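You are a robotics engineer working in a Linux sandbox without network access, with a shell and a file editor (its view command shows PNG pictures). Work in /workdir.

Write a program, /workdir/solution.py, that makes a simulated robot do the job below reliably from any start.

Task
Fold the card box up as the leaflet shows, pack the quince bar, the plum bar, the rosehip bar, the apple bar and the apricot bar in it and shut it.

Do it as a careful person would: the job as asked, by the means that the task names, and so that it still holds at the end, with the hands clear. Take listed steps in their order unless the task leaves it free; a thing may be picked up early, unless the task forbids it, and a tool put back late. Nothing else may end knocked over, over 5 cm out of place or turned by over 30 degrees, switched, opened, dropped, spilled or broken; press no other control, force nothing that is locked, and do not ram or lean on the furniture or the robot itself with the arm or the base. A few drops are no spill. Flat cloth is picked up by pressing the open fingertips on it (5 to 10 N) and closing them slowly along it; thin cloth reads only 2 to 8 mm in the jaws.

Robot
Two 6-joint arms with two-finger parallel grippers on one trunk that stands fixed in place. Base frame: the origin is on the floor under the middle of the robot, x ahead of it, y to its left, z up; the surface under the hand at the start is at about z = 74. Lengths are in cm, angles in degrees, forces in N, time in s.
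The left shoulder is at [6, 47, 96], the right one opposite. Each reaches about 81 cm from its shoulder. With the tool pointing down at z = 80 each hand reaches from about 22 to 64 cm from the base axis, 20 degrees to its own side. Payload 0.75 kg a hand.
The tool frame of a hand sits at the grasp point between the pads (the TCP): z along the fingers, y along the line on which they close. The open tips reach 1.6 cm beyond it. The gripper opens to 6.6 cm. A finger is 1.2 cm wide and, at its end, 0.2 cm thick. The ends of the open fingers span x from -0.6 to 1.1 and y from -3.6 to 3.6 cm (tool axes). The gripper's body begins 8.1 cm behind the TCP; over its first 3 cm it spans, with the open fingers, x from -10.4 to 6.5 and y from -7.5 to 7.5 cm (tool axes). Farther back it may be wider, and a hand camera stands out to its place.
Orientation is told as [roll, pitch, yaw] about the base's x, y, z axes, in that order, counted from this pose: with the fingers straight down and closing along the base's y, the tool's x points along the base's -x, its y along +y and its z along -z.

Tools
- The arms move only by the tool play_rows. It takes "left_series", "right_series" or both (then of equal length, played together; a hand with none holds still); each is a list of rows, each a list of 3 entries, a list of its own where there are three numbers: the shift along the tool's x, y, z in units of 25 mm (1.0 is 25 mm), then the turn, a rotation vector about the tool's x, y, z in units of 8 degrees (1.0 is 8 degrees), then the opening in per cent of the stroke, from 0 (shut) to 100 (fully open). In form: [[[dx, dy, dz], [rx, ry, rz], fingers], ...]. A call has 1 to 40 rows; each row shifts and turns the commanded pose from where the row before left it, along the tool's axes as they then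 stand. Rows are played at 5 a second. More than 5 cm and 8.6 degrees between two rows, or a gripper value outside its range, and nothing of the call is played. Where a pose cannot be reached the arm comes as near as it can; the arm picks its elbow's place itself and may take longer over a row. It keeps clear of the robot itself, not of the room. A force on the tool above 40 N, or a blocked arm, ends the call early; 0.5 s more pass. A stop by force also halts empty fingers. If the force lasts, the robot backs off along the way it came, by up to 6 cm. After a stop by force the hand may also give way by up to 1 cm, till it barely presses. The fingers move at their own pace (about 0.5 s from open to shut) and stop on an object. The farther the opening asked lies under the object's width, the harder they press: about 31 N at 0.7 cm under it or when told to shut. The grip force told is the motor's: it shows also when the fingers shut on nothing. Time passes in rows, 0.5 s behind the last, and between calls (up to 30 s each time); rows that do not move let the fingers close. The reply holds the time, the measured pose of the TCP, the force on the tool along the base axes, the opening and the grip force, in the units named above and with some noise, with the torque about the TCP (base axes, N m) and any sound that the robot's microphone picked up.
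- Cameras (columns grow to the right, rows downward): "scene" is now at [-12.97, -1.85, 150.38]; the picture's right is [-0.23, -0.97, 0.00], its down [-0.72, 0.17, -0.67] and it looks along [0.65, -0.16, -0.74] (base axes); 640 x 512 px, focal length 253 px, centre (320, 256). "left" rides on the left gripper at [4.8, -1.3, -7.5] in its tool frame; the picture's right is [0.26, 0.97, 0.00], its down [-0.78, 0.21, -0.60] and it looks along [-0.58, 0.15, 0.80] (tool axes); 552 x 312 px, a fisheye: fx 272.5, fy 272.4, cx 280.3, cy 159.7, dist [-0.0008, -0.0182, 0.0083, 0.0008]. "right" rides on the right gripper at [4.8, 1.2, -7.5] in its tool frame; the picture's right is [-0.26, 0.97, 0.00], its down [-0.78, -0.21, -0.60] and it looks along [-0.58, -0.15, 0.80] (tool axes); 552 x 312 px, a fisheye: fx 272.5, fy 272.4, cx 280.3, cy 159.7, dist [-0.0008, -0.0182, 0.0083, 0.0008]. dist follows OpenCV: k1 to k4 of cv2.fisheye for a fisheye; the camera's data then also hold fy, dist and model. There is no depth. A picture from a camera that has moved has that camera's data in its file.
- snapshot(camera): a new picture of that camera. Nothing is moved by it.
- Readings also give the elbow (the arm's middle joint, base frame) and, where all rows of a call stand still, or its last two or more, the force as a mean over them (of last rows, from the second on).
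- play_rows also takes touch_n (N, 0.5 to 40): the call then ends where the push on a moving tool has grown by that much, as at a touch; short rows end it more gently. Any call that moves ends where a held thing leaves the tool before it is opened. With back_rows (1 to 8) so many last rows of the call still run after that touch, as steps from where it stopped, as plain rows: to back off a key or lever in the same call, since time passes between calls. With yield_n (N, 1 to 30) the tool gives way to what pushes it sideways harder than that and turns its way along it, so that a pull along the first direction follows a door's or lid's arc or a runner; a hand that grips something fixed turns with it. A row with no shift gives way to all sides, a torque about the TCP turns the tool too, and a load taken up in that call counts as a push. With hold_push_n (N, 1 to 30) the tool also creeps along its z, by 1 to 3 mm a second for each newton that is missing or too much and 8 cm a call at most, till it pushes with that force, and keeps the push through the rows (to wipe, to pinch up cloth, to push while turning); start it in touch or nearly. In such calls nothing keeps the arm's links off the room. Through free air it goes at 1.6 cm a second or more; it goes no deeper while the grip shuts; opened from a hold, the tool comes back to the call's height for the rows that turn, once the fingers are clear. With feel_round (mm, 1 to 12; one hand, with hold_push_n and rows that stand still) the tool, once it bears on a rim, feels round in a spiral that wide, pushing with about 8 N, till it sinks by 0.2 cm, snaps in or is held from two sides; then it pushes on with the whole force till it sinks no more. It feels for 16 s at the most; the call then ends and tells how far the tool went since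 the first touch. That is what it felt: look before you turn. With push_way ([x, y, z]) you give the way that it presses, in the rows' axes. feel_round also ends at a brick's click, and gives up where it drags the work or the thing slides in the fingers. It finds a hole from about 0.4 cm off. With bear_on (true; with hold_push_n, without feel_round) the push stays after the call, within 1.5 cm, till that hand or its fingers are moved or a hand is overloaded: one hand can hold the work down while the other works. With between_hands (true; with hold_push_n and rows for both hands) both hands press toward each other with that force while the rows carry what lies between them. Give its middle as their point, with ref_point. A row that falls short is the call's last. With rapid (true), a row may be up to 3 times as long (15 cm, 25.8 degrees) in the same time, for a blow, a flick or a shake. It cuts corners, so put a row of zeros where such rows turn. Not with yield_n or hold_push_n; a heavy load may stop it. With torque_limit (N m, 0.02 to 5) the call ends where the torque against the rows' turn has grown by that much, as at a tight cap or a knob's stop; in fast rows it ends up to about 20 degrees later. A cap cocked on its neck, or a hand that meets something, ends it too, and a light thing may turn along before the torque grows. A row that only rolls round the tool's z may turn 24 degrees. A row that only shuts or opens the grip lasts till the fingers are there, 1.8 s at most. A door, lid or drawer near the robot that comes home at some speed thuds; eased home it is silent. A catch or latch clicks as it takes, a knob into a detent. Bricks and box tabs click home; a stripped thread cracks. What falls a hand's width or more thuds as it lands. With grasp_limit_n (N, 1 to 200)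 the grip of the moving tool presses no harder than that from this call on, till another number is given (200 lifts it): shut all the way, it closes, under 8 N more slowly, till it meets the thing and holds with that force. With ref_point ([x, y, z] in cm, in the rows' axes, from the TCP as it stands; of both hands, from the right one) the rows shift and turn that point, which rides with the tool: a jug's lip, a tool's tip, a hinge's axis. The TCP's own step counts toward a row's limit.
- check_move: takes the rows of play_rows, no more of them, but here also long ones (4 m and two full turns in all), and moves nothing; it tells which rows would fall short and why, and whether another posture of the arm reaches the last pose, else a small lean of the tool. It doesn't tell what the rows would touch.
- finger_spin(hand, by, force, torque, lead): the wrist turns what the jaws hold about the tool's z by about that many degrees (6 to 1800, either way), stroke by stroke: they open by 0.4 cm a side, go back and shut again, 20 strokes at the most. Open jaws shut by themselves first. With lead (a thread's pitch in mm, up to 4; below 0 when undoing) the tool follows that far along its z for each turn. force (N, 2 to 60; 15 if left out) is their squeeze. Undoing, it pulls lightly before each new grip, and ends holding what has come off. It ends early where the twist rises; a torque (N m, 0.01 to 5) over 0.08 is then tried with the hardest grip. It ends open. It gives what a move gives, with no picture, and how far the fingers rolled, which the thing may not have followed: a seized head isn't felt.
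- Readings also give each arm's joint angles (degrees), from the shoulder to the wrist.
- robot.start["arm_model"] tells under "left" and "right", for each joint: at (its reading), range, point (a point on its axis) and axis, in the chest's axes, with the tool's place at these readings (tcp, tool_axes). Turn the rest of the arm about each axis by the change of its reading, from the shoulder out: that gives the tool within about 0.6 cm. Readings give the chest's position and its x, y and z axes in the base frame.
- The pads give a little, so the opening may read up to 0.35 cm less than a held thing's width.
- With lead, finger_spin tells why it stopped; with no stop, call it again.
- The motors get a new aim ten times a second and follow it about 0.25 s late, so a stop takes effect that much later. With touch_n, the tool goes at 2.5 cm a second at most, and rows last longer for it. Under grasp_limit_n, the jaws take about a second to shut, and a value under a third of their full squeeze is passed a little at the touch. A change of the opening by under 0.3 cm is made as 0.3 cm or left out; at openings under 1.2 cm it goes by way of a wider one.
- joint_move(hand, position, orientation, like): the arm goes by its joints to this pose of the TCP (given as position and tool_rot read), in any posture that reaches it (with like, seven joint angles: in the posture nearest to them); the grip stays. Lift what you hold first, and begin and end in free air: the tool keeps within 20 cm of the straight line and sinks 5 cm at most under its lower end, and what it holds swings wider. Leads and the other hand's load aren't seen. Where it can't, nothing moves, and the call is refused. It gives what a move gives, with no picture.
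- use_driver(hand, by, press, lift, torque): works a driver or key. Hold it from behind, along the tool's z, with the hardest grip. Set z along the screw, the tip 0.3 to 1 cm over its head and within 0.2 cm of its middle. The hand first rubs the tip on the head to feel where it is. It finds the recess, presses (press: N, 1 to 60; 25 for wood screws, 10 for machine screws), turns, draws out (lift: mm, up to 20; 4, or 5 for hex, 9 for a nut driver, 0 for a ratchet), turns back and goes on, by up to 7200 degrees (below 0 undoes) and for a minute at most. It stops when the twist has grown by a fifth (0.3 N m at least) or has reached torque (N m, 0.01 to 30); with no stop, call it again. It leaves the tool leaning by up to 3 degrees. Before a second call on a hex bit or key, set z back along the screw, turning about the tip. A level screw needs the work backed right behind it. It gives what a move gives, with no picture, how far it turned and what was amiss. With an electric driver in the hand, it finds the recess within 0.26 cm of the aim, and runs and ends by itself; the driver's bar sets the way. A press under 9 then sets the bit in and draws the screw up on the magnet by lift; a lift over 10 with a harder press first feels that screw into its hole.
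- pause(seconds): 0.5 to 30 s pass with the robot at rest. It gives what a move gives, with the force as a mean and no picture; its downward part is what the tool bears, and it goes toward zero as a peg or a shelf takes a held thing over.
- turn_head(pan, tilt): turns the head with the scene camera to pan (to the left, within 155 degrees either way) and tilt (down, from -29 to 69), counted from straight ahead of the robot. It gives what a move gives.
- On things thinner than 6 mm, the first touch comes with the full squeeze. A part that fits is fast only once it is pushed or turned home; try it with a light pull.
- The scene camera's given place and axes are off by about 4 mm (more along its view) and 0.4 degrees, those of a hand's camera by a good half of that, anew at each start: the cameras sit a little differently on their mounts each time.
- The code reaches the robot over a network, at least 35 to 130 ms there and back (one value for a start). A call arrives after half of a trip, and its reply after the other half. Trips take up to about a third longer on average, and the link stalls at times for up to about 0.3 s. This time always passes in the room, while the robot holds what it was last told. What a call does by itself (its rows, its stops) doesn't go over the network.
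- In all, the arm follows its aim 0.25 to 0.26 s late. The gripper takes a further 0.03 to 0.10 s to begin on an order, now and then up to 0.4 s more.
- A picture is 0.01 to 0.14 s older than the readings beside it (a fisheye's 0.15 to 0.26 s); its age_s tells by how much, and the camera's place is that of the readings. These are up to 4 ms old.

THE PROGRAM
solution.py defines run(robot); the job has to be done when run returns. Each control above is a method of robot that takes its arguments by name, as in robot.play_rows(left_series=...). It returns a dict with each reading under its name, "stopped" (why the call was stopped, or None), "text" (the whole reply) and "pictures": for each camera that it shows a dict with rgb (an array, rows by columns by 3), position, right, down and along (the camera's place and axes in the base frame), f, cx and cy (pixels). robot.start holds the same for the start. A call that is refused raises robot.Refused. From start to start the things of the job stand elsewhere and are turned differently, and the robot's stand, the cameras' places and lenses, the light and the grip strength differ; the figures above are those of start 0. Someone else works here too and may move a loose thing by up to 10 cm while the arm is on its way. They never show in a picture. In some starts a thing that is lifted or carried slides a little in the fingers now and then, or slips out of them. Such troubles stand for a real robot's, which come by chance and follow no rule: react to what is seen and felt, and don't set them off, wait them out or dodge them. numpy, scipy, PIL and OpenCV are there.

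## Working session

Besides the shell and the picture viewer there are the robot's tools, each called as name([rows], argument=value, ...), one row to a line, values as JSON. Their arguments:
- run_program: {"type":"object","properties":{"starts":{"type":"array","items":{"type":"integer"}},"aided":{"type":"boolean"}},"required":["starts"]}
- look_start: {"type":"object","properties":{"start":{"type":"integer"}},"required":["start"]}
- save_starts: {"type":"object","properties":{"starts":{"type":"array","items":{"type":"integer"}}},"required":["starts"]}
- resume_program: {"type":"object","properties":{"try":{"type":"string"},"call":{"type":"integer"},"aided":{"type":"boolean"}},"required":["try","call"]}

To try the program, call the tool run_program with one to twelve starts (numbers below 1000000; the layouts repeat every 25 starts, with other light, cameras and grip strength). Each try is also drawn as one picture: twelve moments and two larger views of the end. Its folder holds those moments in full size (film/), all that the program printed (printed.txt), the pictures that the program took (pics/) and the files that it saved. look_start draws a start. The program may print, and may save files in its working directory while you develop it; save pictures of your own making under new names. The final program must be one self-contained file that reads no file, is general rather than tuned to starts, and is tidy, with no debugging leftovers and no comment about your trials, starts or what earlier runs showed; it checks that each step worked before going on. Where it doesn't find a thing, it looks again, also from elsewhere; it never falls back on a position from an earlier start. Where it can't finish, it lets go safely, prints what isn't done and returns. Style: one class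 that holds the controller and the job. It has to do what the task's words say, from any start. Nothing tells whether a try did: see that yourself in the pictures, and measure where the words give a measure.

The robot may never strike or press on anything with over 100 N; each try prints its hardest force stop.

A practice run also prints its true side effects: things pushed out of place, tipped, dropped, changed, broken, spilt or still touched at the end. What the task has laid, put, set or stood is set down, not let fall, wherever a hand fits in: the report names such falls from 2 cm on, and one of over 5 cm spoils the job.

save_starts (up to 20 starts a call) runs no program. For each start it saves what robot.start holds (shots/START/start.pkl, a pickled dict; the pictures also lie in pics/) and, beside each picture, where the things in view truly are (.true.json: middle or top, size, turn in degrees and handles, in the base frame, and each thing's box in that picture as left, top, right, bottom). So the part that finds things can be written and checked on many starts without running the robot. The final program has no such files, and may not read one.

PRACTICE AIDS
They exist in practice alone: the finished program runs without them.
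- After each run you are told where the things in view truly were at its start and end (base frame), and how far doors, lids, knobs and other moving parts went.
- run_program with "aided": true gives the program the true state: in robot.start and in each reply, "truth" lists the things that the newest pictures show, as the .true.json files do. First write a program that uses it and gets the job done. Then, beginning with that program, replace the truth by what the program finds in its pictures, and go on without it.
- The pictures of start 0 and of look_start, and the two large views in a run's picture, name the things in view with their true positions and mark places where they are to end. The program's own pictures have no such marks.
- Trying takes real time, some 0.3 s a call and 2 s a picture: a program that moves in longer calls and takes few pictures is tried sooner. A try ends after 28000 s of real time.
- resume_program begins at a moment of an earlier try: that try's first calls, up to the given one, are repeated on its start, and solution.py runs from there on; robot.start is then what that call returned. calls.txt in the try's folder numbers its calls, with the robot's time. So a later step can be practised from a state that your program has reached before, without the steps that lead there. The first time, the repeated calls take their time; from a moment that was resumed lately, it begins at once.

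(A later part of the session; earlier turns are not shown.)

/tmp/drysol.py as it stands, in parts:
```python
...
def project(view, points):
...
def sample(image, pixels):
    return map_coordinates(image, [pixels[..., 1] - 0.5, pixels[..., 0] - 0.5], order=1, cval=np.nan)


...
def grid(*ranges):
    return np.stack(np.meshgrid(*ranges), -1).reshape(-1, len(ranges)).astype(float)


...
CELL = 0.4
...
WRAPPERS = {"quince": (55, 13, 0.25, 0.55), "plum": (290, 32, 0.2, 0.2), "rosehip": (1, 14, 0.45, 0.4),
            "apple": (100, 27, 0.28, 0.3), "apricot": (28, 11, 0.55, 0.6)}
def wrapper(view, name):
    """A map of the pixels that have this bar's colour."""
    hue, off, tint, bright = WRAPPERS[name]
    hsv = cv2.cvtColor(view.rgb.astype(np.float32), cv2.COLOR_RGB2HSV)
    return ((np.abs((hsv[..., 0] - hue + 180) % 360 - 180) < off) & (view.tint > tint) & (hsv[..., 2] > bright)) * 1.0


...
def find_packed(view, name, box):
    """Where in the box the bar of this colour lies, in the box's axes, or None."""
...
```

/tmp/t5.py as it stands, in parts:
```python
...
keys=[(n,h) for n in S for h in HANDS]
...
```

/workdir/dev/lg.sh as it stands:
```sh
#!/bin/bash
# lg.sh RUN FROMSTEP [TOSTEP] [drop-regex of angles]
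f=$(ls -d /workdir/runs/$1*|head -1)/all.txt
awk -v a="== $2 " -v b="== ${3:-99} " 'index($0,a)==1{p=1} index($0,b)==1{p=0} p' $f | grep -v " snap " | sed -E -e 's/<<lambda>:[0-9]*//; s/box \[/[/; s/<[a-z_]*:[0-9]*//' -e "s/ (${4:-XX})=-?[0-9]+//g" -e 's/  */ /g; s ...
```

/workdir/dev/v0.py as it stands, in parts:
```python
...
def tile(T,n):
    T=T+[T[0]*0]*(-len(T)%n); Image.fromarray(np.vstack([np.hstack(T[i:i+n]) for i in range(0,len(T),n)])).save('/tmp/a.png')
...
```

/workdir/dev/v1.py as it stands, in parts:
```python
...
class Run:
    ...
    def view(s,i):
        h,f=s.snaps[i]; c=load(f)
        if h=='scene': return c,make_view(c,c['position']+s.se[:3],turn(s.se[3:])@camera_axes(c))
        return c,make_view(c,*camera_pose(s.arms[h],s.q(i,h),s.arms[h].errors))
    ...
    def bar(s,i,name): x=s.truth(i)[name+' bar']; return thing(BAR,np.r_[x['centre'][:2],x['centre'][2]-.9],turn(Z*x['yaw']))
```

run_program(starts=[9,22,1,2,4,10,15,23], aided=true)

```text
start 9: the program ran to its end; ended at 1060 s after 523 calls; force stops 0; side effects: none; picture: runs/066_start9/film.png
truly, at the start (base frame, cm): card box middle [46.3, -28.9, 74.1], turned 152.0 degrees; quince bar middle [47.1, -3.0, 74.9], turned -102.0 degrees; card box inside top [46.3, -29.1, 74.3], turned 152.0 degrees; plum bar middle [38.8, -6.6, 74.9], turned -37.0 degrees; rosehip bar middle [64.0, -7.9, 74.9], turned 79.0 degrees; apple bar middle [32.6, 15.4, 74.9], turned 150.0 degrees; apricot bar middle [62.0, 9.0, 74.9], turned 106.0 degrees; card box right side middle [36.5, -23.6, 74.1], turned to 0.0 degrees (shut 90.0, open 0.0); card box front wall middle [51.9, -18.6, 74.1], turned to -0.0 degrees (shut 90.0, open 0.0); card box right front ear middle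 [42.2, -13.1, 74.1], turned to 0.0 degrees (shut 90.0, open 0.0); card box wall top middle [53.1, -16.5, 74.1], turned to 0.0 degrees (shut 90.0, open 0.0); iron ring weight middle [37.0, 68.2, 75.3], turned -90.0 degrees; card box back wall middle [40.8, -39.2, 74.1], turned to -0.0 degrees (shut 90.0, open 0.0); card box inner wall middle [54.2, -14.5, 74.1], turned to 0.0 degrees (shut 90.0, open 0.0); card box right back ear middle [31.0, -33.9, 74.1], turned to 0.0 degrees (shut 90.0, open 0.0); card box left side middle [56.2, -34.3, 74.1], turned to 0.0 degrees (shut 90.0, open 0.0)
truly, at the end (base frame, cm): card box middle [35.9, -6.9, 74.1], turned 173.0 degrees; quince bar middle [39.7, -12.4, 75.2], turned 173.0 degrees; card box inside top [35.8, -7.1, 74.3], turned 173.0 degrees; plum bar middle [40.7, -5.0, 75.2], turned -5.0 degrees; rosehip bar middle [31.7, -2.5, 75.2], turned -7.0 degrees; apple bar middle [35.9, -7.6, 75.2], turned 172.0 degrees; apricot bar middle [30.5, -11.2, 75.2], turned -7.0 degrees; card box back wall middle [34.6, -16.5, 76.2], turned to 89.9 degrees (shut 90.0, open 0.0); card box right back ear middle [27.9, -15.3, 76.2], turned to 89.5 degrees (shut 90.0, open 0.0); iron ring weight middle [37.0, 68.2, 75.3], turned -90.0 degrees; card box lid middle [35.8, -7.4, 77.9], turned to 92.3 degrees (shut 90.0, open 0.0); card box wall top middle [37.1, 2.4, 78.3], turned to 81.4 degrees (shut 90.0, open 0.0); card box left lid wing middle [44.5, -8.3, 76.3], turned to 87.3 degrees (shut 90.0, open 0.0); card box right lid wing middle [27.1, -6.1, 76.3], turned to 87.3 degrees (shut 90.0, open 0.0); card box front wall middle [37.1, 2.7, 76.2], turned to 89.3 degrees (shut 90.0, open 0.0); card box left side middle [45.0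, -8.1, 76.2], turned to 89.2 degrees (shut 90.0, open 0.0)
truly, parts that move: card box right side turns from 90 (shut) to 0 (open) degrees: 0 at the start, 0 to 145.3 on the way, 88.5 at the end; card box front wall turns from 90 (shut) to 0 (open) degrees: -0 at the start, -16.7 to 90.9 on the way, 89.3 at the end; card box right front ear turns from 90 (shut) to 0 (open) degrees: 0 at the start, -23.2 to 152.8 on the way, 89.5 at the end; card box wall top turns from 90 (shut) to 0 (open) degrees: 0 at the start, -0.4 to 96.8 on the way, 81.4 at the end; card box back wall turns from 90 (shut) to 0 (open) degrees: -0 at the start, -2.4 to 90.6 on the way, 89.9 at the end; card box inner wall turns from 90 (shut) to 0 (open) degrees: 0 at the start, 0 to 110.1 on the way, 97.5 at the end; card box right back ear turns from 90 (shut) to 0 (open) degrees: 0 at the start, -21.7 to 152.4 on the way, 89.5 at the end; card box left side turns from 90 (shut) to 0 (open) degrees: 0 at the start, 0 to 144 on the way, 89.2 at the end
The box is folded, packed and shut.
end 523 R=88 L=89 RF=90 LF=90 RB=90 LB=90 F=89 T=81 I=98 B=90 Lid=92 RW=87 LW=87 Fl=102 | R81/81 L73/71 LF88/87 LB88/88 RF88/89 RB88/88 RW67/67 Fl81/79 Fl103/102 LW66/66 worst sight [0.33 0.15 0.6 ] 1296s

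start 22: the program ran to its end; ended at 1040 s after 512 calls; force stops 0; side effects: none; picture: runs/066_start22/film.png
truly, at the start (base frame, cm): card box middle [35.5, -32.3, 74.1], turned -167.0 degrees; quince bar middle [28.3, 12.5, 74.9], turned -140.0 degrees; card box inside top [35.5, -32.5, 74.3], turned -167.0 degrees; plum bar middle [50.6, -7.3, 74.9], turned -82.0 degrees; rosehip bar middle [38.3, -3.8, 74.9], turned -166.0 degrees; apple bar middle [38.0, 11.4, 74.9], turned 152.0 degrees; apricot bar middle [51.3, 9.3, 74.9], turned -53.0 degrees; card box front wall middle [32.8, -20.9, 74.1], turned to -0.0 degrees (shut 90.0, open 0.0); card box wall top middle [32.2, -18.6, 74.1], turned to 0.0 degrees (shut 90.0, open 0.0); card box inner wall middle [31.7, -16.3, 74.1], turned to 0.0 degrees (shut 90.0, open 0.0); card box left front ear middle [43.7, -18.2, 74.1], turned to 0.0 degrees (shut 90.0, open 0.0); card box left side middle [46.4, -29.8, 74.1], turned to 0.0 degrees (shut 90.0, open 0.0); card box right front ear middle [21.9, -23.3, 74.1], turned to 0.0 degrees (shut 90.0, open 0.0); card box right side middle [24.5, -34.9, 74.1], turned to 0.0 degrees (shut 90.0, open 0.0); card box back wall middle [38.1, -43.7, 74.1], turned to -0.0 degrees (shut 90.0, open 0.0); card box left back ear middle [49.0, -41.1, 74.1], turned to 0.0 degrees (shut 90.0, open 0.0)
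truly, at the end (base frame, cm): card box inside top [35.8, -7.1, 74.3], turned 173.0 degrees; rosehip bar middle [40.8, -3.7, 75.2], turned -7.0 degrees; card box back wall middle [34.6, -16.5, 76.2], turned to 90.4 degrees (shut 90.0, open 0.0); iron ring weight middle [27.0, 68.2, 75.3], turned -90.0 degrees; card box lid middle [35.7, -7.4, 77.9], turned to 91.8 degrees (shut 90.0, open 0.0); card box wall top middle [37.0, 2.4, 78.3], turned to 81.4 degrees (shut 90.0, open 0.0); card box left lid wing middle [44.5, -8.3, 76.3], turned to 87.3 degrees (shut 90.0, open 0.0); card box right lid wing middle [27.1, -6.0, 76.3], turned to 87.3 degrees (shut 90.0, open 0.0); card box left side middle [44.9, -8.1, 76.2], turned to 89.2 degrees (shut 90.0, open 0.0); card box right side middle [26.7, -5.7, 76.2], turned to 89.2 degrees (shut 90.0, open 0.0); wooden follower middle [36.0, 74.5, 77.7], turned -90.0 degrees; card box inner wall middle [36.9, 2.0, 76.3], turned to 97.5 degrees (shut 90.0, open 0.0)
truly, parts that move: card box front wall turns from 90 (shut) to 0 (open) degrees: -0 at the start, -16.2 to 90.9 on the way, 89.3 at the end; card box wall top turns from 90 (shut) to 0 (open) degrees: 0 at the start, 0 to 97.8 on the way, 81.4 at the end; card box inner wall turns from 90 (shut) to 0 (open) degrees: 0 at the start, 0 to 109.6 on the way, 97.5 at the end; card box left front ear turns from 90 (shut) to 0 (open) degrees: 0 at the start, -19.7 to 152.2 on the way, 89.5 at the end; card box left side turns from 90 (shut) to 0 (open) degrees: 0 at the start, 0 to 144.5 on the way, 89.2 at the end; card box right front ear turns from 90 (shut) to 0 (open) degrees: 0 at the start, -27.8 to 152.4 on the way, 89.5 at the end; card box right side turns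 from 90 (shut) to 0 (open) degrees: 0 at the start, 0 to 147.9 on the way, 89.2 at the end; card box back wall turns from 90 (shut) to 0 (open) degrees: -0 at the start, -1 to 90.6 on the way, 90.4 at the end
464 Trouble with the step 'pack the bars': a bar slipped from the fingers.
The box is folded, packed and shut.
end 512 R=89 L=89 RF=90 LF=90 RB=90 LB=90 F=89 T=81 I=98 B=90 Lid=92 RW=87 LW=87 Fl=100 | R82/82 L78/76 LF88/88 LB88/88 RF88/88 RB88/89 RW67/67 Fl81/80 Fl102/100 LW64/67 worst sight [0.39 0.21 0.51] 1256s

start 1: the program ran to its end; ended at 995 s after 513 calls; force stops 0; side effects: none; picture: runs/066_start1/film.png
truly, at the start (base frame, cm): card box middle [40.8, -24.2, 74.1], turned 167.0 degrees; quince bar middle [53.3, 12.7, 74.9], turned -96.0 degrees; card box inside top [40.8, -24.4, 74.3], turned 167.0 degrees; plum bar middle [31.0, 18.9, 74.9], turned 151.0 degrees; rosehip bar middle [28.3, -2.9, 74.9], turned -118.0 degrees; apple bar middle [48.0, 3.4, 74.9], turned 11.0 degrees; apricot bar middle [58.2, 3.3, 74.9], turned 17.0 degrees; card box left side middle [51.7, -26.8, 74.1], turned to 0.0 degrees (shut 90.0, open 0.0); card box back wall middle [38.1, -35.6, 74.1], turned to -0.0 degrees (shut 90.0, open 0.0); card box front wall middle [43.5, -12.8, 74.1], turned to -0.0 degrees (shut 90.0, open 0.0); card box left back ear middle [49.0, -38.1, 74.1], turned to 0.0 degrees (shut 90.0, open 0.0); card box right side middle [29.9, -21.6, 74.1], turned to 0.0 degrees (shut 90.0, open 0.0); card box left front ear middle [54.5, -15.2, 74.1], turned to 0.0 degrees (shut 90.0, open 0.0); card box wall top middle [44.1, -10.5, 74.1], turned to 0.0 degrees (shut 90.0, open 0.0); card box inner wall middle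 [44.6, -8.2, 74.1], turned to 0.0 degrees (shut 90.0, open 0.0); card box right back ear middle [27.3, -33.0, 74.1], turned to 0.0 degrees (shut 90.0, open 0.0)
truly, at the end (base frame, cm): card box inside top [35.7, -7.1, 74.3], turned 173.0 degrees; apple bar middle [40.7, -3.4, 75.2], turned 174.0 degrees; card box back wall middle [34.5, -16.5, 76.2], turned to 90.5 degrees (shut 90.0, open 0.0); card box lid middle [35.7, -7.4, 77.9], turned to 91.7 degrees (shut 90.0, open 0.0); card box wall top middle [36.9, 2.4, 78.3], turned to 79.9 degrees (shut 90.0, open 0.0); card box left lid wing middle [44.4, -8.3, 76.3], turned to 87.3 degrees (shut 90.0, open 0.0); card box front wall middle [37.0, 2.7, 76.2], turned to 89.4 degrees (shut 90.0, open 0.0); iron ring weight middle [32.0, 73.2, 75.3], turned -90.0 degrees; card box right lid wing middle [27.0, -6.0, 76.3], turned to 87.3 degrees (shut 90.0, open 0.0); card box left side middle [44.9, -8.1, 76.2], turned to 89.2 degrees (shut 90.0, open 0.0); card box right side middle [26.7, -5.7, 76.2], turned to 89.2 degrees (shut 90.0, open 0.0); card box inner wall middle [36.9, 2.0, 76.4], turned to 98.9 degrees (shut 90.0, open 0.0)
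truly, parts that move: card box left side turns from 90 (shut) to 0 (open) degrees: 0 at the start, 0 to 143.8 on the way, 89.2 at the end; card box back wall turns from 90 (shut) to 0 (open) degrees: -0 at the start, -1.5 to 90.6 on the way, 90.5 at the end; card box front wall turns from 90 (shut) to 0 (open) degrees: -0 at the start, -16.7 to 90.9 on the way, 89.4 at the end; card box left back ear turns from 90 (shut) to 0 (open) degrees: 0 at the start, -18.2 to 152.2 on the way, 89.9 at the end; card box right side turns from 90 (shut) to 0 (open) degrees: 0 at the start, 0 to 148.5 on the way, 89.2 at the end; card box left front ear turns from 90 (shut) to 0 (open) degrees: 0 at the start, -18 to 152 on the way, 89.5 at the end; card box wall top turns from 90 (shut) to 0 (open) degrees: 0 at the start, 0 to 97.4 on the way, 79.9 at the end; card box inner wall turns from 90 (shut) to 0 (open) degrees: 0 at the start, 0 to 110 on the way, 98.9 at the end
96 Trouble with the step 'clear the work area': a bar slipped from the fingers.
The box is folded, packed and shut.
end 513 R=89 L=89 RF=90 LF=90 RB=90 LB=90 F=89 T=80 I=99 B=90 Lid=92 RW=87 LW=87 Fl=100 | R80/80 L78/78 LF88/88 LB88/88 RF88/88 RB88/89 RW67/67 Fl82/80 Fl102/100 LW66/68 worst sight [0.3  0.19 0.26] 1211s

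start 2: the program ran to its end; ended at 902 s after 459 calls; force stops 0; side effects: none; picture: runs/066_start2/film.png
truly, at the start (base frame, cm): card box middle [32.4, -22.5, 74.1], turned 163.0 degrees; quince bar middle [29.0, 3.3, 74.9], turned -178.0 degrees; card box inside top [32.4, -22.6, 74.3], turned 163.0 degrees; plum bar middle [27.8, 18.1, 74.9], turned -25.0 degrees; rosehip bar middle [46.7, 4.6, 74.9], turned -100.0 degrees; apple bar middle [36.5, 15.4, 74.9], turned -121.0 degrees; apricot bar middle [50.1, 11.2, 74.9], turned 90.0 degrees; card box front wall middle [35.8, -11.3, 74.1], turned to -0.0 degrees (shut 90.0, open 0.0); card box wall top middle [36.5, -9.0, 74.1], turned to 0.0 degrees (shut 90.0, open 0.0); card box inner wall middle [37.2, -6.7, 74.1], turned to 0.0 degrees (shut 90.0, open 0.0); card box right front ear middle [25.2, -7.9, 74.1], turned to 0.0 degrees (shut 90.0, open 0.0); card box right side middle [21.7, -19.2, 74.1], turned to 0.0 degrees (shut 90.0, open 0.0); card box left front ear middle [46.6, -14.3, 74.1], turned to 0.0 degrees (shut 90.0, open 0.0); card box left side middle [43.2, -25.7, 74.1], turned to 0.0 degrees (shut 90.0, open 0.0); card box back wall middle [29.0, -33.7, 74.1], turned to -0.0 degrees (shut 90.0, open 0.0); card box right back ear middle [18.4, -30.4, 74.1], turned to 0.0 degrees (shut 90.0, open 0.0)
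truly, at the end (base frame, cm): quince bar middle [41.2, -3.6, 75.2], turned -6.0 degrees; card box inside top [36.2, -7.0, 74.3], turned 174.0 degrees; card box back wall middle [35.2, -16.4, 76.2], turned to 90.4 degrees (shut 90.0, open 0.0); leaflet middle [64.7, -28.9, 87.3], turned -91.0 degrees; card box lid middle [36.1, -7.3, 77.9], turned to 91.8 degrees (shut 90.0, open 0.0); card box wall top middle [37.1, 2.5, 78.3], turned to 80.1 degrees (shut 90.0, open 0.0); card box inner wall middle [37.1, 2.1, 76.4], turned to 98.7 degrees (shut 90.0, open 0.0); card box right lid wing middle [27.4, -6.2, 76.3], turned to 87.3 degrees (shut 90.0, open 0.0); card box right side middle [27.0, -5.9, 76.2], turned to 89.2 degrees (shut 90.0, open 0.0); card box left side middle [45.3, -7.8, 76.2], turned to 89.2 degrees (shut 90.0, open 0.0)
truly, parts that move: card box front wall turns from 90 (shut) to 0 (open) degrees: -0 at the start, -16.4 to 90.8 on the way, 89.4 at the end; card box wall top turns from 90 (shut) to 0 (open) degrees: 0 at the start, 0 to 97.7 on the way, 80.1 at the end; card box inner wall turns from 90 (shut) to 0 (open) degrees: 0 at the start, 0 to 110.6 on the way, 98.7 at the end; card box right front ear turns from 90 (shut) to 0 (open) degrees: 0 at the start, -25.5 to 149.2 on the way, 89.5 at the end; card box right side turns from 90 (shut) to 0 (open) degrees: 0 at the start, 0 to 146.8 on the way, 89.2 at the end; card box left front ear turns from 90 (shut) to 0 (open) degrees: 0 at the start, -19.4 to 151.6 on the way, 89.5 at the end; card box left side turns from 90 (shut) to 0 (open) degrees: 0 at the start, 0 to 144.6 on the way, 89.2 at the end; card box back wall turns from 90 (shut) to 0 (open) degrees: -0 at the start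, -2 to 90.6 on the way, 90.4 at the end
The box is folded, packed and shut.
end 459 R=89 L=89 RF=90 LF=90 RB=90 LB=90 F=89 T=80 I=99 B=90 Lid=92 RW=87 LW=87 Fl=100 | R81/81 L80/79 LF88/88 LB88/88 RF88/88 RB88/89 RW67/67 Fl80/79 Fl101/100 LW66/67 worst sight [0.17 0.41 0.34] 1135s

start 4: the program ran to its end; ended at 1090 s after 578 calls; force stops 0; side effects: none; picture: runs/066_start4/film.png
truly, at the start (base frame, cm): card box middle [49.3, -24.0, 74.1], turned -178.0 degrees; quince bar middle [44.0, 28.8, 74.9], turned 74.0 degrees; card box inside top [49.3, -24.1, 74.3], turned -178.0 degrees; plum bar middle [64.8, 11.0, 74.9], turned -56.0 degrees; rosehip bar middle [32.4, 9.7, 74.9], turned -48.0 degrees; apple bar middle [52.7, 5.2, 74.9], turned 99.0 degrees; apricot bar middle [40.9, 4.2, 74.9], turned -6.0 degrees; card box right front ear middle [37.7, -12.4, 74.1], turned to 0.0 degrees (shut 90.0, open 0.0); card box right side middle [38.0, -24.3, 74.1], turned to 0.0 degrees (shut 90.0, open 0.0); card box inner wall middle [48.8, -7.5, 74.1], turned to 0.0 degrees (shut 90.0, open 0.0); card box front wall middle [48.9, -12.2, 74.1], turned to -0.0 degrees (shut 90.0, open 0.0); card box wall top middle [48.8, -9.9, 74.1], turned to 0.0 degrees (shut 90.0, open 0.0); card box right back ear middle [38.4, -36.0, 74.1], turned to 0.0 degrees (shut 90.0, open 0.0); card box left front ear middle [60.1, -11.7, 74.1], turned to 0.0 degrees (shut 90.0, open 0.0); card box back wall middle [49.6, -35.7, 74.1], turned to -0.0 degrees (shut 90.0, open 0.0); card box left side middle [60.5, -23.6, 74.1], turned to 0.0 degrees (shut 90.0, open 0.0)
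truly, at the end (base frame, cm): card box middle [34.2, -0.7, 74.1], turned 174.0 degrees; quince bar middle [29.7, 2.8, 75.2], turned 172.0 degrees; card box inside top [34.2, -0.9, 74.3], turned 174.0 degrees; plum bar middle [28.8, -6.0, 75.2], turned -7.0 degrees; rosehip bar middle [34.2, -1.6, 75.2], turned -6.0 degrees; apple bar middle [38.0, -7.7, 75.2], turned 178.0 degrees; apricot bar middle [39.1, 2.3, 75.2], turned -6.0 degrees; card box lid flap middle [31.5, -25.4, 90.3], turned to 99.4 degrees (shut 90.0, open 0.0); card box lid middle [32.0, -20.1, 83.0], turned to 7.6 degrees (shut 90.0, open 0.0); card box left lid wing middle [41.4, -20.4, 84.2], turned to 66.3 degrees (shut 90.0, open 0.0); card box right lid wing middle [22.9, -18.3, 84.2], turned to 66.8 degrees (shut 90.0, open 0.0); card box wall top middle [35.2, 8.6, 78.3], turned to 80.0 degrees (shut 90.0, open 0.0); card box front wall middle [35.3, 8.9, 76.2], turned to 89.4 degrees (shut 90.0, open 0.0); card box inner wall middle [35.2, 8.2, 76.4], turned to 98.9 degrees (shut 90.0, open 0.0); card box back wall middle [33.0, -12.0, 75.4], turned to 36.4 degrees (shut 90.0, open 0.0); card box left back ear middle [40.0, -11.0, 76.2], turned to 83.1 degrees (shut 90.0, open 0.0)
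truly, parts that move: card box right front ear turns from 90 (shut) to 0 (open) degrees: 0 at the start, -23.9 to 152.2 on the way, 89.5 at the end; card box right side turns from 90 (shut) to 0 (open) degrees: 0 at the start, 0 to 146.1 on the way, 88.3 at the end; card box inner wall turns from 90 (shut) to 0 (open) degrees: 0 at the start, 0 to 108.7 on the way, 98.9 at the end; card box front wall turns from 90 (shut) to 0 (open) degrees: -0 at the start, -15.7 to 91.5 on the way, 89.4 at the end; card box wall top turns from 90 (shut) to 0 (open) degrees: 0 at the start, 0 to 96.1 on the way, 80 at the end; card box right back ear turns from 90 (shut) to 0 (open) degrees: 0 at the start, -24.2 to 151.6 on the way, 89.6 at the end; card box left front ear turns from 90 (shut) to 0 (open) degrees: 0 at the start, -19.7 to 151.6 on the way, 89.5 at the end; card box back wall turns from 90 (shut) to 0 (open) degrees: -0 at the start, -1.2 to 40.5 on the way, 36.4 at the end
536 Trouble with the step 'pack the bars': a bar is not to be seen.
550 Trouble with the step 'pack the bars': a bar is not to be seen.
564 Trouble with the step 'pack the bars': a bar is not to be seen.
578 Trouble with the step 'pack the bars': a bar is not to be seen.
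Not done: pack the bars, shut the box.
end 578 R=88 L=88 RF=90 LF=90 RB=90 LB=83 F=89 T=80 I=99 B=36 Lid=8 RW=67 LW=66 Fl=99 | R78/78 L69/68 LF88/88 LB88/88 RF88/88 RB88/88 RW66/67 Fl80/79 Fl102/99 LW65/66 worst sight [0.2  0.35 0.72] 1248s

start 10: the program ran to its end; ended at 976 s after 484 calls; force stops 0; side effects: none; picture: runs/066_start10/film.png
truly, at the start (base frame, cm): card box middle [32.5, -24.7, 74.1], turned 180.0 degrees; quince bar middle [31.9, -0.3, 74.9], turned 157.0 degrees; card box inside top [32.5, -24.9, 74.3], turned 180.0 degrees; plum bar middle [41.0, 6.5, 74.9], turned -166.0 degrees; rosehip bar middle [42.2, 24.5, 74.9], turned 146.0 degrees; apple bar middle [47.0, -4.8, 74.9], turned 15.0 degrees; apricot bar middle [32.0, 18.9, 74.9], turned 156.0 degrees; card box front wall middle [32.6, -13.0, 74.1], turned to -0.0 degrees (shut 90.0, open 0.0); card box left side middle [43.7, -24.8, 74.1], turned to 0.0 degrees (shut 90.0, open 0.0); card box wall top middle [32.6, -10.6, 74.1], turned to 0.0 degrees (shut 90.0, open 0.0); card box left front ear middle [43.8, -12.9, 74.1], turned to 0.0 degrees (shut 90.0, open 0.0); card box inner wall middle [32.6, -8.2, 74.1], turned to 0.0 degrees (shut 90.0, open 0.0); card box right side middle [21.3, -24.7, 74.1], turned to 0.0 degrees (shut 90.0, open 0.0); card box back wall middle [32.5, -36.4, 74.1], turned to -0.0 degrees (shut 90.0, open 0.0); card box right front ear middle [21.4, -12.8, 74.1], turned to 0.0 degrees (shut 90.0, open 0.0); card box left back ear middle [43.7, -36.4, 74.1], turned to 0.0 degrees (shut 90.0, open 0.0)
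truly, at the end (base frame, cm): card box inside top [35.4, -7.1, 74.3], turned 174.0 degrees; rosehip bar middle [39.2, -13.0, 75.2], turned 174.0 degrees; apple bar middle [40.4, -3.6, 75.2], turned -6.0 degrees; card box back wall middle [34.4, -16.5, 76.2], turned to 90.2 degrees (shut 90.0, open 0.0); card box left back ear middle [41.3, -16.9, 76.2], turned to 89.6 degrees (shut 90.0, open 0.0); card box lid middle [35.4, -7.4, 77.9], turned to 92.1 degrees (shut 90.0, open 0.0); leaflet middle [66.5, -26.5, 87.3], turned -82.0 degrees; card box right lid wing middle [26.7, -6.3, 76.3], turned to 87.3 degrees (shut 90.0, open 0.0); card box left lid wing middle [44.2, -8.1, 76.3], turned to 87.3 degrees (shut 90.0, open 0.0); card box wall top middle [36.5, 2.4, 78.3], turned to 80.7 degrees (shut 90.0, open 0.0); card box right side middle [26.3, -5.9, 76.2], turned to 89.2 degrees (shut 90.0, open 0.0); card box left side middle [44.6, -7.9, 76.2], turned to 89.2 degrees (shut 90.0, open 0.0); card box front wall middle [36.5, 2.7, 76.2], turned to 89.4 degrees (shut 90.0, open 0.0); card box inner wall middle [36.4, 2.0, 76.3], turned to 98.2 degrees (shut 90.0, open 0.0); card box lid flap middle [36.3, 1.3, 76.0], turned to 100.7 degrees (shut 90.0, open 0.0)
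truly, parts that move: card box front wall turns from 90 (shut) to 0 (open) degrees: -0 at the start, -15.4 to 90.8 on the way, 89.4 at the end; card box left side turns from 90 (shut) to 0 (open) degrees: 0 at the start, 0 to 144.8 on the way, 89.2 at the end; card box wall top turns from 90 (shut) to 0 (open) degrees: 0 at the start, 0 to 96.5 on the way, 80.7 at the end; card box left front ear turns from 90 (shut) to 0 (open) degrees: 0 at the start, -20 to 151.8 on the way, 89.5 at the end; card box inner wall turns from 90 (shut) to 0 (open) degrees: 0 at the start, 0 to 109.3 on the way, 98.2 at the end; card box right side turns from 90 (shut) to 0 (open) degrees: 0 at the start, 0 to 146.1 on the way, 89.2 at the end; card box back wall turns from 90 (shut) to 0 (open) degrees: -0 at the start, -2 to 90.6 on the way, 90.2 at the end; card box right front ear turns from 90 (shut) to 0 (open) degrees: 0 at the start, -23.5 to 152.5 on the way, 89.5 at the end
60 Trouble with the step 'clear the work area': a bar slipped from the fingers.
436 Trouble with the step 'pack the bars': a bar slipped from the fingers.
The box is folded, packed and shut.
end 484 R=89 L=89 RF=90 LF=90 RB=90 LB=90 F=89 T=81 I=98 B=90 Lid=92 RW=87 LW=87 Fl=101 | R77/76 L80/79 LF88/87 LB88/88 RF88/88 RB88/88 RW68/68 Fl81/79 Fl104/101 LW66/67 worst sight [0.34 0.39 0.54] 1220s

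start 15: the program ran to its end; ended at 971 s after 499 calls; force stops 0; side effects: none; picture: runs/066_start15/film.png
truly, at the start (base frame, cm): card box middle [40.7, -23.7, 74.1], turned -173.0 degrees; quince bar middle [28.3, 7.6, 74.9], turned -56.0 degrees; card box inside top [40.7, -23.8, 74.3], turned -173.0 degrees; plum bar middle [37.0, 8.1, 74.9], turned -3.0 degrees; rosehip bar middle [58.7, -7.9, 74.9], turned 152.0 degrees; apple bar middle [44.4, 24.5, 74.9], turned -28.0 degrees; apricot bar middle [50.8, 6.2, 74.9], turned 85.0 degrees; card box front wall middle [39.2, -12.0, 74.1], turned to -0.0 degrees (shut 90.0, open 0.0); card box right side middle [29.6, -25.1, 74.1], turned to 0.0 degrees (shut 90.0, open 0.0); card box wall top middle [38.9, -9.7, 74.1], turned to 0.0 degrees (shut 90.0, open 0.0); card box right front ear middle [28.1, -13.3, 74.1], turned to 0.0 degrees (shut 90.0, open 0.0); card box inner wall middle [38.6, -7.3, 74.1], turned to 0.0 degrees (shut 90.0, open 0.0); card box left side middle [51.8, -22.2, 74.1], turned to 0.0 degrees (shut 90.0, open 0.0); card box left front ear middle [50.3, -10.4, 74.1], turned to 0.0 degrees (shut 90.0, open 0.0); card box back wall middle [42.2, -35.3, 74.1], turned to -0.0 degrees (shut 90.0, open 0.0); card box right back ear middle [31.1, -36.7, 74.1], turned to 0.0 degrees (shut 90.0, open 0.0)
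truly, at the end (base frame, cm): card box inside top [37.0, -7.5, 74.3], turned 173.0 degrees; rosehip bar middle [42.0, -4.6, 75.2], turned -7.0 degrees; card box back wall middle [35.9, -16.9, 76.2], turned to 90.1 degrees (shut 90.0, open 0.0); card box lid middle [37.0, -7.8, 77.9], turned to 92.1 degrees (shut 90.0, open 0.0); card box wall top middle [38.1, 2.0, 78.3], turned to 81.1 degrees (shut 90.0, open 0.0); card box left lid wing middle [45.7, -8.6, 76.3], turned to 87.3 degrees (shut 90.0, open 0.0); card box right lid wing middle [28.3, -6.6, 76.3], turned to 87.3 degrees (shut 90.0, open 0.0); card box left side middle [46.2, -8.4, 76.2], turned to 89.2 degrees (shut 90.0, open 0.0); card box inner wall middle [38.1, 1.6, 76.3], turned to 97.7 degrees (shut 90.0, open 0.0); card box right side middle [27.9, -6.3, 76.2], turned to 89.3 degrees (shut 90.0, open 0.0)
truly, parts that move: card box front wall turns from 90 (shut) to 0 (open) degrees: -0 at the start, -16.1 to 90.9 on the way, 89.3 at the end; card box right side turns from 90 (shut) to 0 (open) degrees: 0 at the start, 0 to 146.9 on the way, 89.3 at the end; card box wall top turns from 90 (shut) to 0 (open) degrees: 0 at the start, 0 to 96.9 on the way, 81.1 at the end; card box right front ear turns from 90 (shut) to 0 (open) degrees: 0 at the start, -25.8 to 150.8 on the way, 89.5 at the end; card box inner wall turns from 90 (shut) to 0 (open) degrees: 0 at the start, 0 to 109.5 on the way, 97.7 at the end; card box left side turns from 90 (shut) to 0 (open) degrees: 0 at the start, 0 to 143.9 on the way, 89.2 at the end; card box left front ear turns from 90 (shut) to 0 (open) degrees: 0 at the start, -18 to 150.3 on the way, 89.5 at the end; card box back wall turns from 90 (shut)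 to 0 (open) degrees: -0 at the start, -1.9 to 90.6 on the way, 90.1 at the end
438 Trouble with the step 'pack the bars': a bar slipped from the fingers.
The box is folded, packed and shut.
end 499 R=89 L=89 RF=90 LF=90 RB=90 LB=90 F=89 T=81 I=98 B=90 Lid=92 RW=87 LW=87 Fl=100 | R79/79 L77/75 LF88/87 LB88/88 RF88/89 RB88/88 RW67/67 Fl81/79 Fl102/101 LW65/66 worst sight [0.29 0.44 0.87] 1216s

start 23: the program ran to its end; ended at 972 s after 484 calls; force stops 0; side effects: none; picture: runs/066_start23/film.png
truly, at the start (base frame, cm): card box middle [49.5, -25.8, 74.1], turned 144.0 degrees; quince bar middle [49.4, 11.2, 74.9], turned -139.0 degrees; card box inside top [49.4, -26.0, 74.3], turned 144.0 degrees; plum bar middle [38.5, 5.1, 74.9], turned 168.0 degrees; rosehip bar middle [40.2, 12.5, 74.9], turned 92.0 degrees; apple bar middle [31.5, 20.0, 74.9], turned 152.0 degrees; apricot bar middle [54.7, -1.6, 74.9], turned -72.0 degrees; card box right side middle [40.5, -19.2, 74.1], turned to 0.0 degrees (shut 90.0, open 0.0); card box right back ear middle [33.6, -28.6, 74.1], turned to 0.0 degrees (shut 90.0, open 0.0); card box right front ear middle [47.6, -9.6, 74.1], turned to 0.0 degrees (shut 90.0, open 0.0); card box back wall middle [42.6, -35.3, 74.1], turned to -0.0 degrees (shut 90.0, open 0.0); card box right lid wing middle [27.5, -38.4, 74.1], turned to 0.0 degrees (shut 90.0, open 0.0); card box front wall middle [56.5, -16.4, 74.1], turned to -0.0 degrees (shut 90.0, open 0.0); card box wall top middle [57.9, -14.5, 74.1], turned to 0.0 degrees (shut 90.0, open 0.0); card box inner wall middle [59.3, -12.6, 74.1], turned to 0.0 degrees (shut 90.0, open 0.0); card box lid middle [35.9, -44.3, 74.1], turned to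 0.0 degrees (shut 90.0, open 0.0)
truly, at the end (base frame, cm): card box middle [35.8, -6.8, 74.1], turned 173.0 degrees; card box inside top [35.7, -7.0, 74.3], turned 173.0 degrees; plum bar middle [31.5, -2.1, 75.2], turned -8.0 degrees; apricot bar middle [40.7, -3.6, 75.2], turned -7.0 degrees; card box back wall middle [34.6, -16.4, 76.2], turned to 90.2 degrees (shut 90.0, open 0.0); card box lid middle [35.7, -7.3, 77.9], turned to 92.0 degrees (shut 90.0, open 0.0); card box wall top middle [36.9, 2.5, 78.3], turned to 80.5 degrees (shut 90.0, open 0.0); card box front wall middle [37.0, 2.8, 76.2], turned to 89.4 degrees (shut 90.0, open 0.0); card box left lid wing middle [44.4, -8.2, 76.3], turned to 87.3 degrees (shut 90.0, open 0.0); card box right lid wing middle [27.0, -6.0, 76.3], turned to 87.3 degrees (shut 90.0, open 0.0); card box left side middle [44.9, -7.9, 76.2], turned to 89.2 degrees (shut 90.0, open 0.0); card box inner wall middle [36.9, 2.1, 76.3], turned to 98.3 degrees (shut 90.0, open 0.0); card box right side middle [26.7, -5.7, 76.2], turned to 89.2 degrees (shut 90.0, open 0.0)
truly, parts that move: card box right side turns from 90 (shut) to 0 (open) degrees: 0 at the start, 0 to 147.1 on the way, 89.2 at the end; card box right back ear turns from 90 (shut) to 0 (open) degrees: 0 at the start, -27 to 152.5 on the way, 89.7 at the end; card box right front ear turns from 90 (shut) to 0 (open) degrees: 0 at the start, -26.6 to 152.7 on the way, 89.6 at the end; card box back wall turns from 90 (shut) to 0 (open) degrees: -0 at the start, -1.4 to 90.6 on the way, 90.2 at the end; card box right lid wing turns from 90 (shut) to 0 (open) degrees: 0 at the start, 0 to 118 on the way, 87.3 at the end; card box front wall turns from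 90 (shut) to 0 (open) degrees: -0 at the start, -14.7 to 91.1 on the way, 89.4 at the end; card box wall top turns from 90 (shut) to 0 (open) degrees: 0 at the start, -0.5 to 98 on the way, 80.5 at the end; card box inner wall turns from 90 (shut) to 0 (open) degrees: 0 at the start, 0 to 109.3 on the way, 98.3 at the end
The box is folded, packed and shut.
end 484 R=89 L=89 RF=90 LF=90 RB=90 LB=90 F=89 T=80 I=98 B=90 Lid=92 RW=87 LW=87 Fl=100 | R80/80 L74/72 LF88/87 LB88/88 RF88/89 RB88/88 RW67/67 Fl82/79 Fl103/100 LW66/66 worst sight [0.07 0.36 0.3 ] 1239s
```

```bash
cd /workdir; cat > /tmp/t7.py <<'EOF'
exec(open('/workdir/dev/v1.py').read())
r=Run('066_start4'); ks=[k for k in r.snaps if 520<k<540]; print([(k,r.snaps[k][0]) for k in ks])
T=[]
for k in ks[-4:]:
    c,v=r.view(k); im=c['rgb']
    if r.snaps[k][0]=='scene': im=cv2.resize(im[170:326,220:496],None,fx=2,fy=2,interpolation=cv2.INTER_CUBIC)
    T.append(im)
tile(T,2)
EOF
python3 /tmp/t7.py; dev/lg.sh 066_start4 14 99 'R|L|RF|LF|RB|F|T|I|RW|LW|Fl' | sed -n '48,75p'
```

```text
[(523, 'scene'), (524, 'scene'), (527, 'left'), (531, 'left'), (535, 'right'), (537, 'scene'), (538, 'scene')]
451 look_from:710 l e[-0.3 -0.3 -0.1] F[-12 6 -4] w6.6/0 [34.8 -0.8 0. ] [0 0 -6] LB=90 B=40 Lid=8
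452 look_from:711 [34.8 -0.8 0. ] [0 0 -6] LB=90 B=40 Lid=8
454 rest:669 l e[-0.4 -0.3 0.1] F[6 -3 2] w6.6/0 [34.8 -0.8 0. ] [0 0 -6] LB=90 B=40 Lid=8
455 look_from:710 l e[-0.2 -0. 0.1] F[-12 10 -5] w6.6/0 [34.8 -0.8 0. ] [0 0 -6] LB=90 B=40 Lid=8
456 look_from:711 [34.8 -0.8 0. ] [0 0 -6] LB=90 B=40 Lid=8
458 rest:669 l e[-0.6 -0.3 0.1] F[7 -5 0] w6.6/0 [34.8 -0.8 0. ] [0 0 -6] LB=90 B=40 Lid=8
459 pick:848 l e[-0.2 -0.1 0.5] F[-12 8 2] w6.6/0 [34.8 -0.8 0. ] [0 0 -6] LB=90 B=40 Lid=8
460 pick:849 [34.8 -0.8 0. ] [0 0 -6] LB=90 B=40 Lid=8
462 rest:669 l e[-0.2 -0.3 0.2] F[7 -2 2] w6.6/0 [34.8 -0.8 0. ] [0 0 -6] LB=90 B=40 Lid=8
 seen off [0.13 -0.34 -0.53]
465 look_from:710 l e[-0.2 -0.4 0.3] F[-12 7 -4] w6.6/0 [34.8 -0.8 0. ] [0 0 -6] LB=90 B=40 Lid=8
466 look_from:711 [34.8 -0.8 0. ] [0 0 -6] LB=90 B=40 Lid=8
468 rest:669 l e[-0.5 -0.6 0.5] F[6 -4 1] w6.6/0 [34.8 -0.8 0. ] [0 0 -6] LB=90 B=40 Lid=8
469 pick:848 l e[-0.2 -0.2 0.5] F[-12 8 1] w6.6/0 [34.8 -0.8 0. ] [0 0 -6] LB=90 B=40 Lid=8
470 pick:849 [34.8 -0.8 0. ] [0 0 -6] LB=90 B=40 Lid=8
472 pick:858 l e[-0. -0.3 0.1] F[-8 6 4] w6.6/0 [34.8 -0.8 0. ] [0 0 -6] LB=90 B=40 Lid=8
473 pick:860 l e[0.1 -0.4 -0. ] F[0 1 2] w4.2/6 [34.8 -0.8 0. ] [0 0 -6] LB=90 B=40 Lid=8
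474 set_down:869 l e[0.1 -0.4 0. ] F[1 0 -7] w4.2/5 [34.8 -0.8 0. ] [0 0 -6] LB=90 B=40 Lid=8
475 set_down:870 l e[-0.2 -0.2 0.2] F[7 -5 -8] w4.2/5 [34.8 -0.8 0. ] [0 0 -6] LB=90 B=40 Lid=8
476 set_down:872 l e[-0.2 -0.4 0.1] F[2 -2 4] w4.2/5 [34.8 -0.8 0. ] [0 0 -6] LB=90 B=40 Lid=8
477 set_down:874 l e[-0.2 -0.3 -0.1] F[-4 10 4] w4.8/0 [34.4 -0.8 0. ] [0 0 -6] LB=90 B=40 Lid=8
478 set_down:875 l e[-0.2 -0.4 0.2] F[0 1 -6] w4.9/0 [34.3 -0.7 0. ] [0 0 -7] LB=90 B=40 Lid=8
479 rest:669 l e[-0.1 -0.3 0.3] F[0 0 -5] w6.6/0 [34.3 -0.7 0. ] [0 0 -7] LB=90 B=40 Lid=8
 seen off [0.19 -0.31 -0.31]
482 look_from:710 l e[-0.2 -0.2 0.2] F[-11 6 -4] w6.6/0 [34.3 -0.7 0. ] [0 0 -7] LB=90 B=40 Lid=8
483 look_from:711 [34.3 -0.7 0. ] [0 0 -7] LB=90 B=40 Lid=8
485 rest:669 l e[-0.1 -0.5 0.3] F[7 -3 1] w6.6/0 [34.3 -0.7 0. ] [0 0 -7] LB=90 B=40 Lid=8
486 pick:848 l e[-0.1 -0.4 0.3] F[-5 8 2] w6.6/0 [34.3 -0.8 0. ] [0 0 -7] LB=90 B=40 Lid=8
```

View /tmp/a.png

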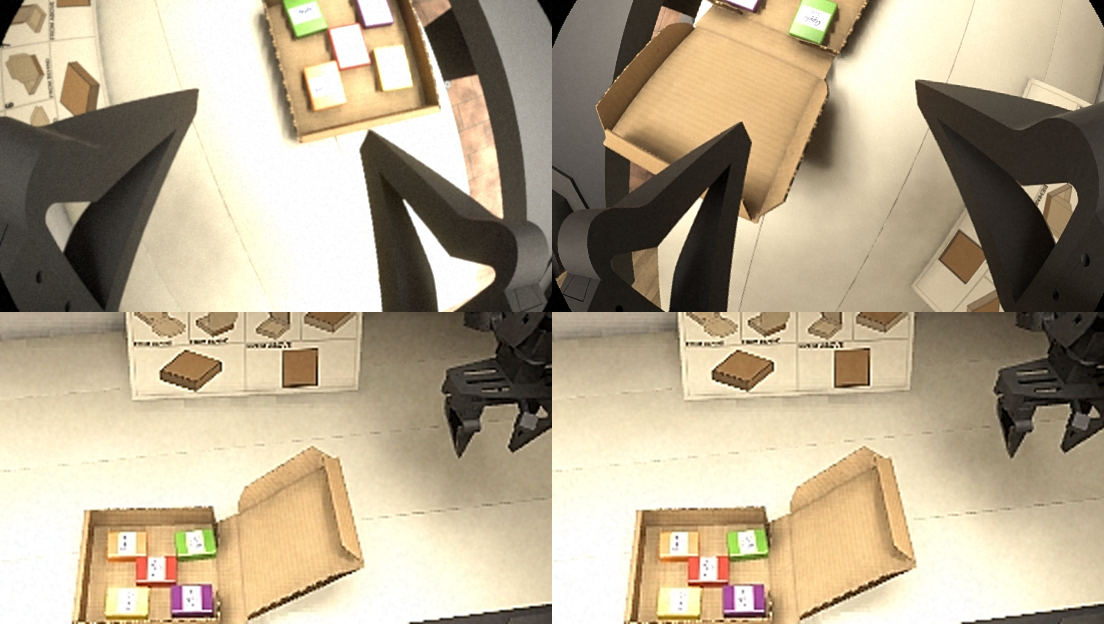

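```bash
cd /workdir; cat > /tmp/t7.py <<'EOF'
exec(open('/workdir/dev/v1.py').read())
r=Run('066_start4'); st=r.states[114][1]; print(st['packed'],st['carried'],st['bars'].keys())
box=st['box']
for k in (524,527,531,535):
    c,v=r.view(k)
    for name in WRAPPERS:
        places = grid(np.arange(-8.8, 8.9, CELL), np.arange(-9.2, 8.9, CELL), 1.8)
        sh=sample(wrapper(v,name),project(v,box.origin+places@box.axes.T))>.5
        b=r.bar(k,name); tb=r.box(k); loc=tb.axes.T@(b.origin-tb.origin)
        pts=box.origin+(loc*(1,1,0)+grid((-1.2,0,1.2),(-2.4,2.4),2.1))@box.axes.T; px=project(v,pts)
        hsv=cv2.cvtColor(v.rgb.astype(np.float32),cv2.COLOR_RGB2HSV)
        print(k,name,'area %.1f'%(sh.sum()*.16),find_packed(v,name,box),loc[:2],'h',sample(hsv[...,0],px).round(),'tint',sample(v.tint,px),'v',np.nanmean(sample(hsv[...,2],px)).round(2))
EOF
python3 /tmp/t7.py 2>/dev/null; dev/lg.sh 066_start4 14 99 'R|L|RF|LF|RB|F|T|I|RW|LW|Fl' | grep -E "pick:860|set_down:87[24]|CHECK|pick:849" | cut -c1-120
```

```text
{'rosehip': array([ 0.1 , -0.12]), 'plum': array([-4.81, -5.62]), 'apple': array([ 5.26, -6.46]), 'quince': array([-6.69,  3.56])} {'plum', 'rosehip', 'apricot', 'apple', 'quince'} dict_keys([])
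524 quince area 10.9 None [-4.86  2.98] h [69. 77. 73. 70. 76. 82.] tint [0.2  0.11 0.13 0.23 0.14 0.11] v 0.95
524 plum area 16.0 [-5.06 -5.8 ] [-4.77 -5.87] h [295. 295. 304. 290. 289. 290.] tint [0.45 0.46 0.45 0.61 0.61 0.62] v 0.66
524 rosehip area 13.6 [-0.24 -0.67] [ 0.1  -0.89] h [7. 6. 9. 3. 4. 5.] tint [0.69 0.69 0.71 0.71 0.74 0.77] v 0.86
524 apple area 18.2 [ 4.09 -6.47] [ 4.56 -6.53] h [93. 90. 87. 92. 93. 91.] tint [0.55 0.5  0.5  0.66 0.68 0.61] v 0.79
524 apricot area 4.2 None [4.53 3.53] h [42. 39. 37. 41. 38. 38.] tint [0.31 0.37 0.4  0.35 0.38 0.45] v 0.91
527 quince area 9.3 [-4.22  3.1 ] [-4.86  2.97] h [63. 67. 73. 78. 96. 94.] tint [0.23 0.19 0.16 0.14 0.06 0.07] v 0.88
527 plum area 17.6 [-4.81 -5.7 ] [-4.78 -5.87] h [291. 290. 310. 282. 284. 284.] tint [0.42 0.45 0.28 0.58 0.59 0.61] v 0.62
527 rosehip area 16.5 [ 0.12 -0.11] [ 0.1 -0.9] h [11. 12. 11.  4.  3.  3.] tint [0.54 0.53 0.56 0.66 0.68 0.73] v 0.83
527 apple area 7.4 [ 3.48 -6.03] [ 4.56 -6.54] h [ 89.  90. 265.  98.  94. 263.] tint [0.5  0.32 0.04 0.61 0.2  0.04] v 0.5
527 apricot area 0.0 None [4.53 3.52] h [ 41. 197. 289.  44. 335. 296.] tint [0.36 0.06 0.02 0.35 0.03 0.03] v 0.48
531 quince area 13.9 [ 0.81 -5.99] [-4.87  2.98] h [ 70. 104.  91. 231. 231. 232.] tint [0.06 0.03 0.03 0.04 0.04 0.04] v 0.99
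531 plum area 1.1 None [-4.79 -5.87] h [ nan  nan  nan 227. 227. 232.] tint [ nan  nan  nan 0.03 0.03 0.03] v 1.01
531 rosehip area 0.8 None [ 0.09 -0.9 ] h [ 15.  35.  13. 228. 232. 228.] tint [0.18 0.19 0.22 0.04 0.03 0.04] v 0.98
531 apple area 10.2 [ 5.04 -5.59] [ 4.54 -6.54] h [nan nan nan 79. 86. 90.] tint [ nan  nan  nan 0.27 0.4  0.52] v 0.96
531 apricot area 2.6 None [4.53 3.52] h [ 49.  54.  46. 224.  62.  58.] tint [0.12 0.2  0.32 0.02 0.1  0.23] v 0.97
535 quince area 1.3 None [-4.85  2.98] h [nan nan nan nan nan nan] tint [nan nan nan nan nan nan] v nan
535 plum area 0.5 None [-4.77 -5.87] h [283. 283. 288.  nan  nan  nan] tint [0.12 0.12 0.13  nan  nan  nan] v 0.86
535 rosehip area 0.0 None [ 0.11 -0.9 ] h [nan nan nan nan nan nan] tint [nan nan nan nan nan nan] v nan
535 apple area 9.0 [ 5.34 -6.26] [ 4.56 -6.54] h [90. 88. 77. nan 89. 90.] tint [0.21 0.38 0.43  nan 0.43 0.5 ] v 0.87
535 apricot area 0.0 None [4.54 3.52] h [nan nan nan nan nan nan] tint [nan nan nan nan nan nan] v nan
399 pick:849 [34.8 -0.8 0. ] [0 0 -6] LB=90 B=40 Lid=8
402 pick:860 l e[0.4 -0.3 0.1] F[0 1 2] w4.2/6 [34.8 -0.8 0. ] [0 0 -6] LB=90 B=40 Lid=8
405 set_down:872 l e[0. -0.1 -0. ] F[-8 10 8] w4.2/6 [34.8 -0.8 0. ] [0 0 -6] LB=90 B=40 Lid=8
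406 set_down:874 l e[0.1 -0.2 -0.1] F[-4 5 3] w4.9/0 [34.8 -0.8 0. ] [0 0 -6] LB=90 B=40 Lid=8
416 pick:849 [34.8 -0.8 0. ] [0 0 -6] LB=90 B=40 Lid=8
426 pick:849 [34.8 -0.8 0. ] [0 0 -6] LB=90 B=40 Lid=8
436 pick:849 [34.8 -0.8 0. ] [0 0 -6] LB=90 B=40 Lid=8
446 pick:849 [34.8 -0.8 0. ] [0 0 -6] LB=90 B=40 Lid=8
460 pick:849 [34.8 -0.8 0. ] [0 0 -6] LB=90 B=40 Lid=8
470 pick:849 [34.8 -0.8 0. ] [0 0 -6] LB=90 B=40 Lid=8
473 pick:860 l e[0.1 -0.4 -0. ] F[0 1 2] w4.2/6 [34.8 -0.8 0. ] [0 0 -6] LB=90 B=40 Lid=8
476 set_down:872 l e[-0.2 -0.4 0.1] F[2 -2 4] w4.2/5 [34.8 -0.8 0. ] [0 0 -6] LB=90 B=40 Lid=8
477 set_down:874 l e[-0.2 -0.3 -0.1] F[-4 10 4] w4.8/0 [34.4 -0.8 0. ] [0 0 -6] LB=90 B=40 Lid=8
487 pick:849 [34.3 -0.8 0. ] [0 0 -7] LB=90 B=40 Lid=8
490 pick:860 l e[-0.1 -0.3 0.4] F[-5 6 4] w4.4/4 [34.3 -0.8 0. ] [0 0 -7] LB=90 B=40 Lid=8
493 set_down:872 l e[-0.1 -0.5 0.8] F[0 0 7] w4.3/6 [34.4 -0.9 0. ] [0 0 -7] LB=83 B=36 Lid=8
494 set_down:874 l e[-0.3 -0.2 0.2] F[-10 13 4] w5.1/0 [34.4 -0.9 0. ] [0 0 -7] LB=83 B=36 Lid=8
500 pick:849 [34.4 -0.9 0. ] [0 0 -7] LB=83 B=36 Lid=8
503 pick:860 l e[0. -0.4 0.3] F[-3 4 2] w4.2/6 [34.4 -0.9 0. ] [0 0 -7] LB=83 B=36 Lid=8
506 set_down:872 l e[-0.3 -0.3 0.3] F[-5 7 4] w4.2/6 [34.4 -0.9 0. ] [0 0 -7] LB=83 B=36 Lid=8
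507 set_down:874 l e[-0.3 -0.4 0.2] F[-1 1 4] w4.9/0 [34.2 -0.7 0. ] [0 0 -6] LB=83 B=36 Lid=8
513 pick:849 [34.2 -0.7 0. ] [0 0 -6] LB=83 B=36 Lid=8
516 pick:860 l e[0. -0.5 0.3] F[0 0 2] w4.2/5 [34.2 -0.7 0. ] [0 0 -6] LB=83 B=36 Lid=8
519 set_down:872 l e[-0.3 -0.3 0. ] F[-8 8 4] w4.2/6 [34.2 -0.7 0. ] [0 0 -6] LB=83 B=36 Lid=8
520 set_down:874 l e[-0.4 -0.2 -0. ] F[-3 5 2] w4.9/0 [34.2 -0.7 0. ] [0 0 -6] LB=83 B=36 Lid=8
 CHECK a bar is not to be seen
 CHECK a bar is not to be seen
 CHECK a bar is not to be seen
 CHECK a bar is not to be seen
```

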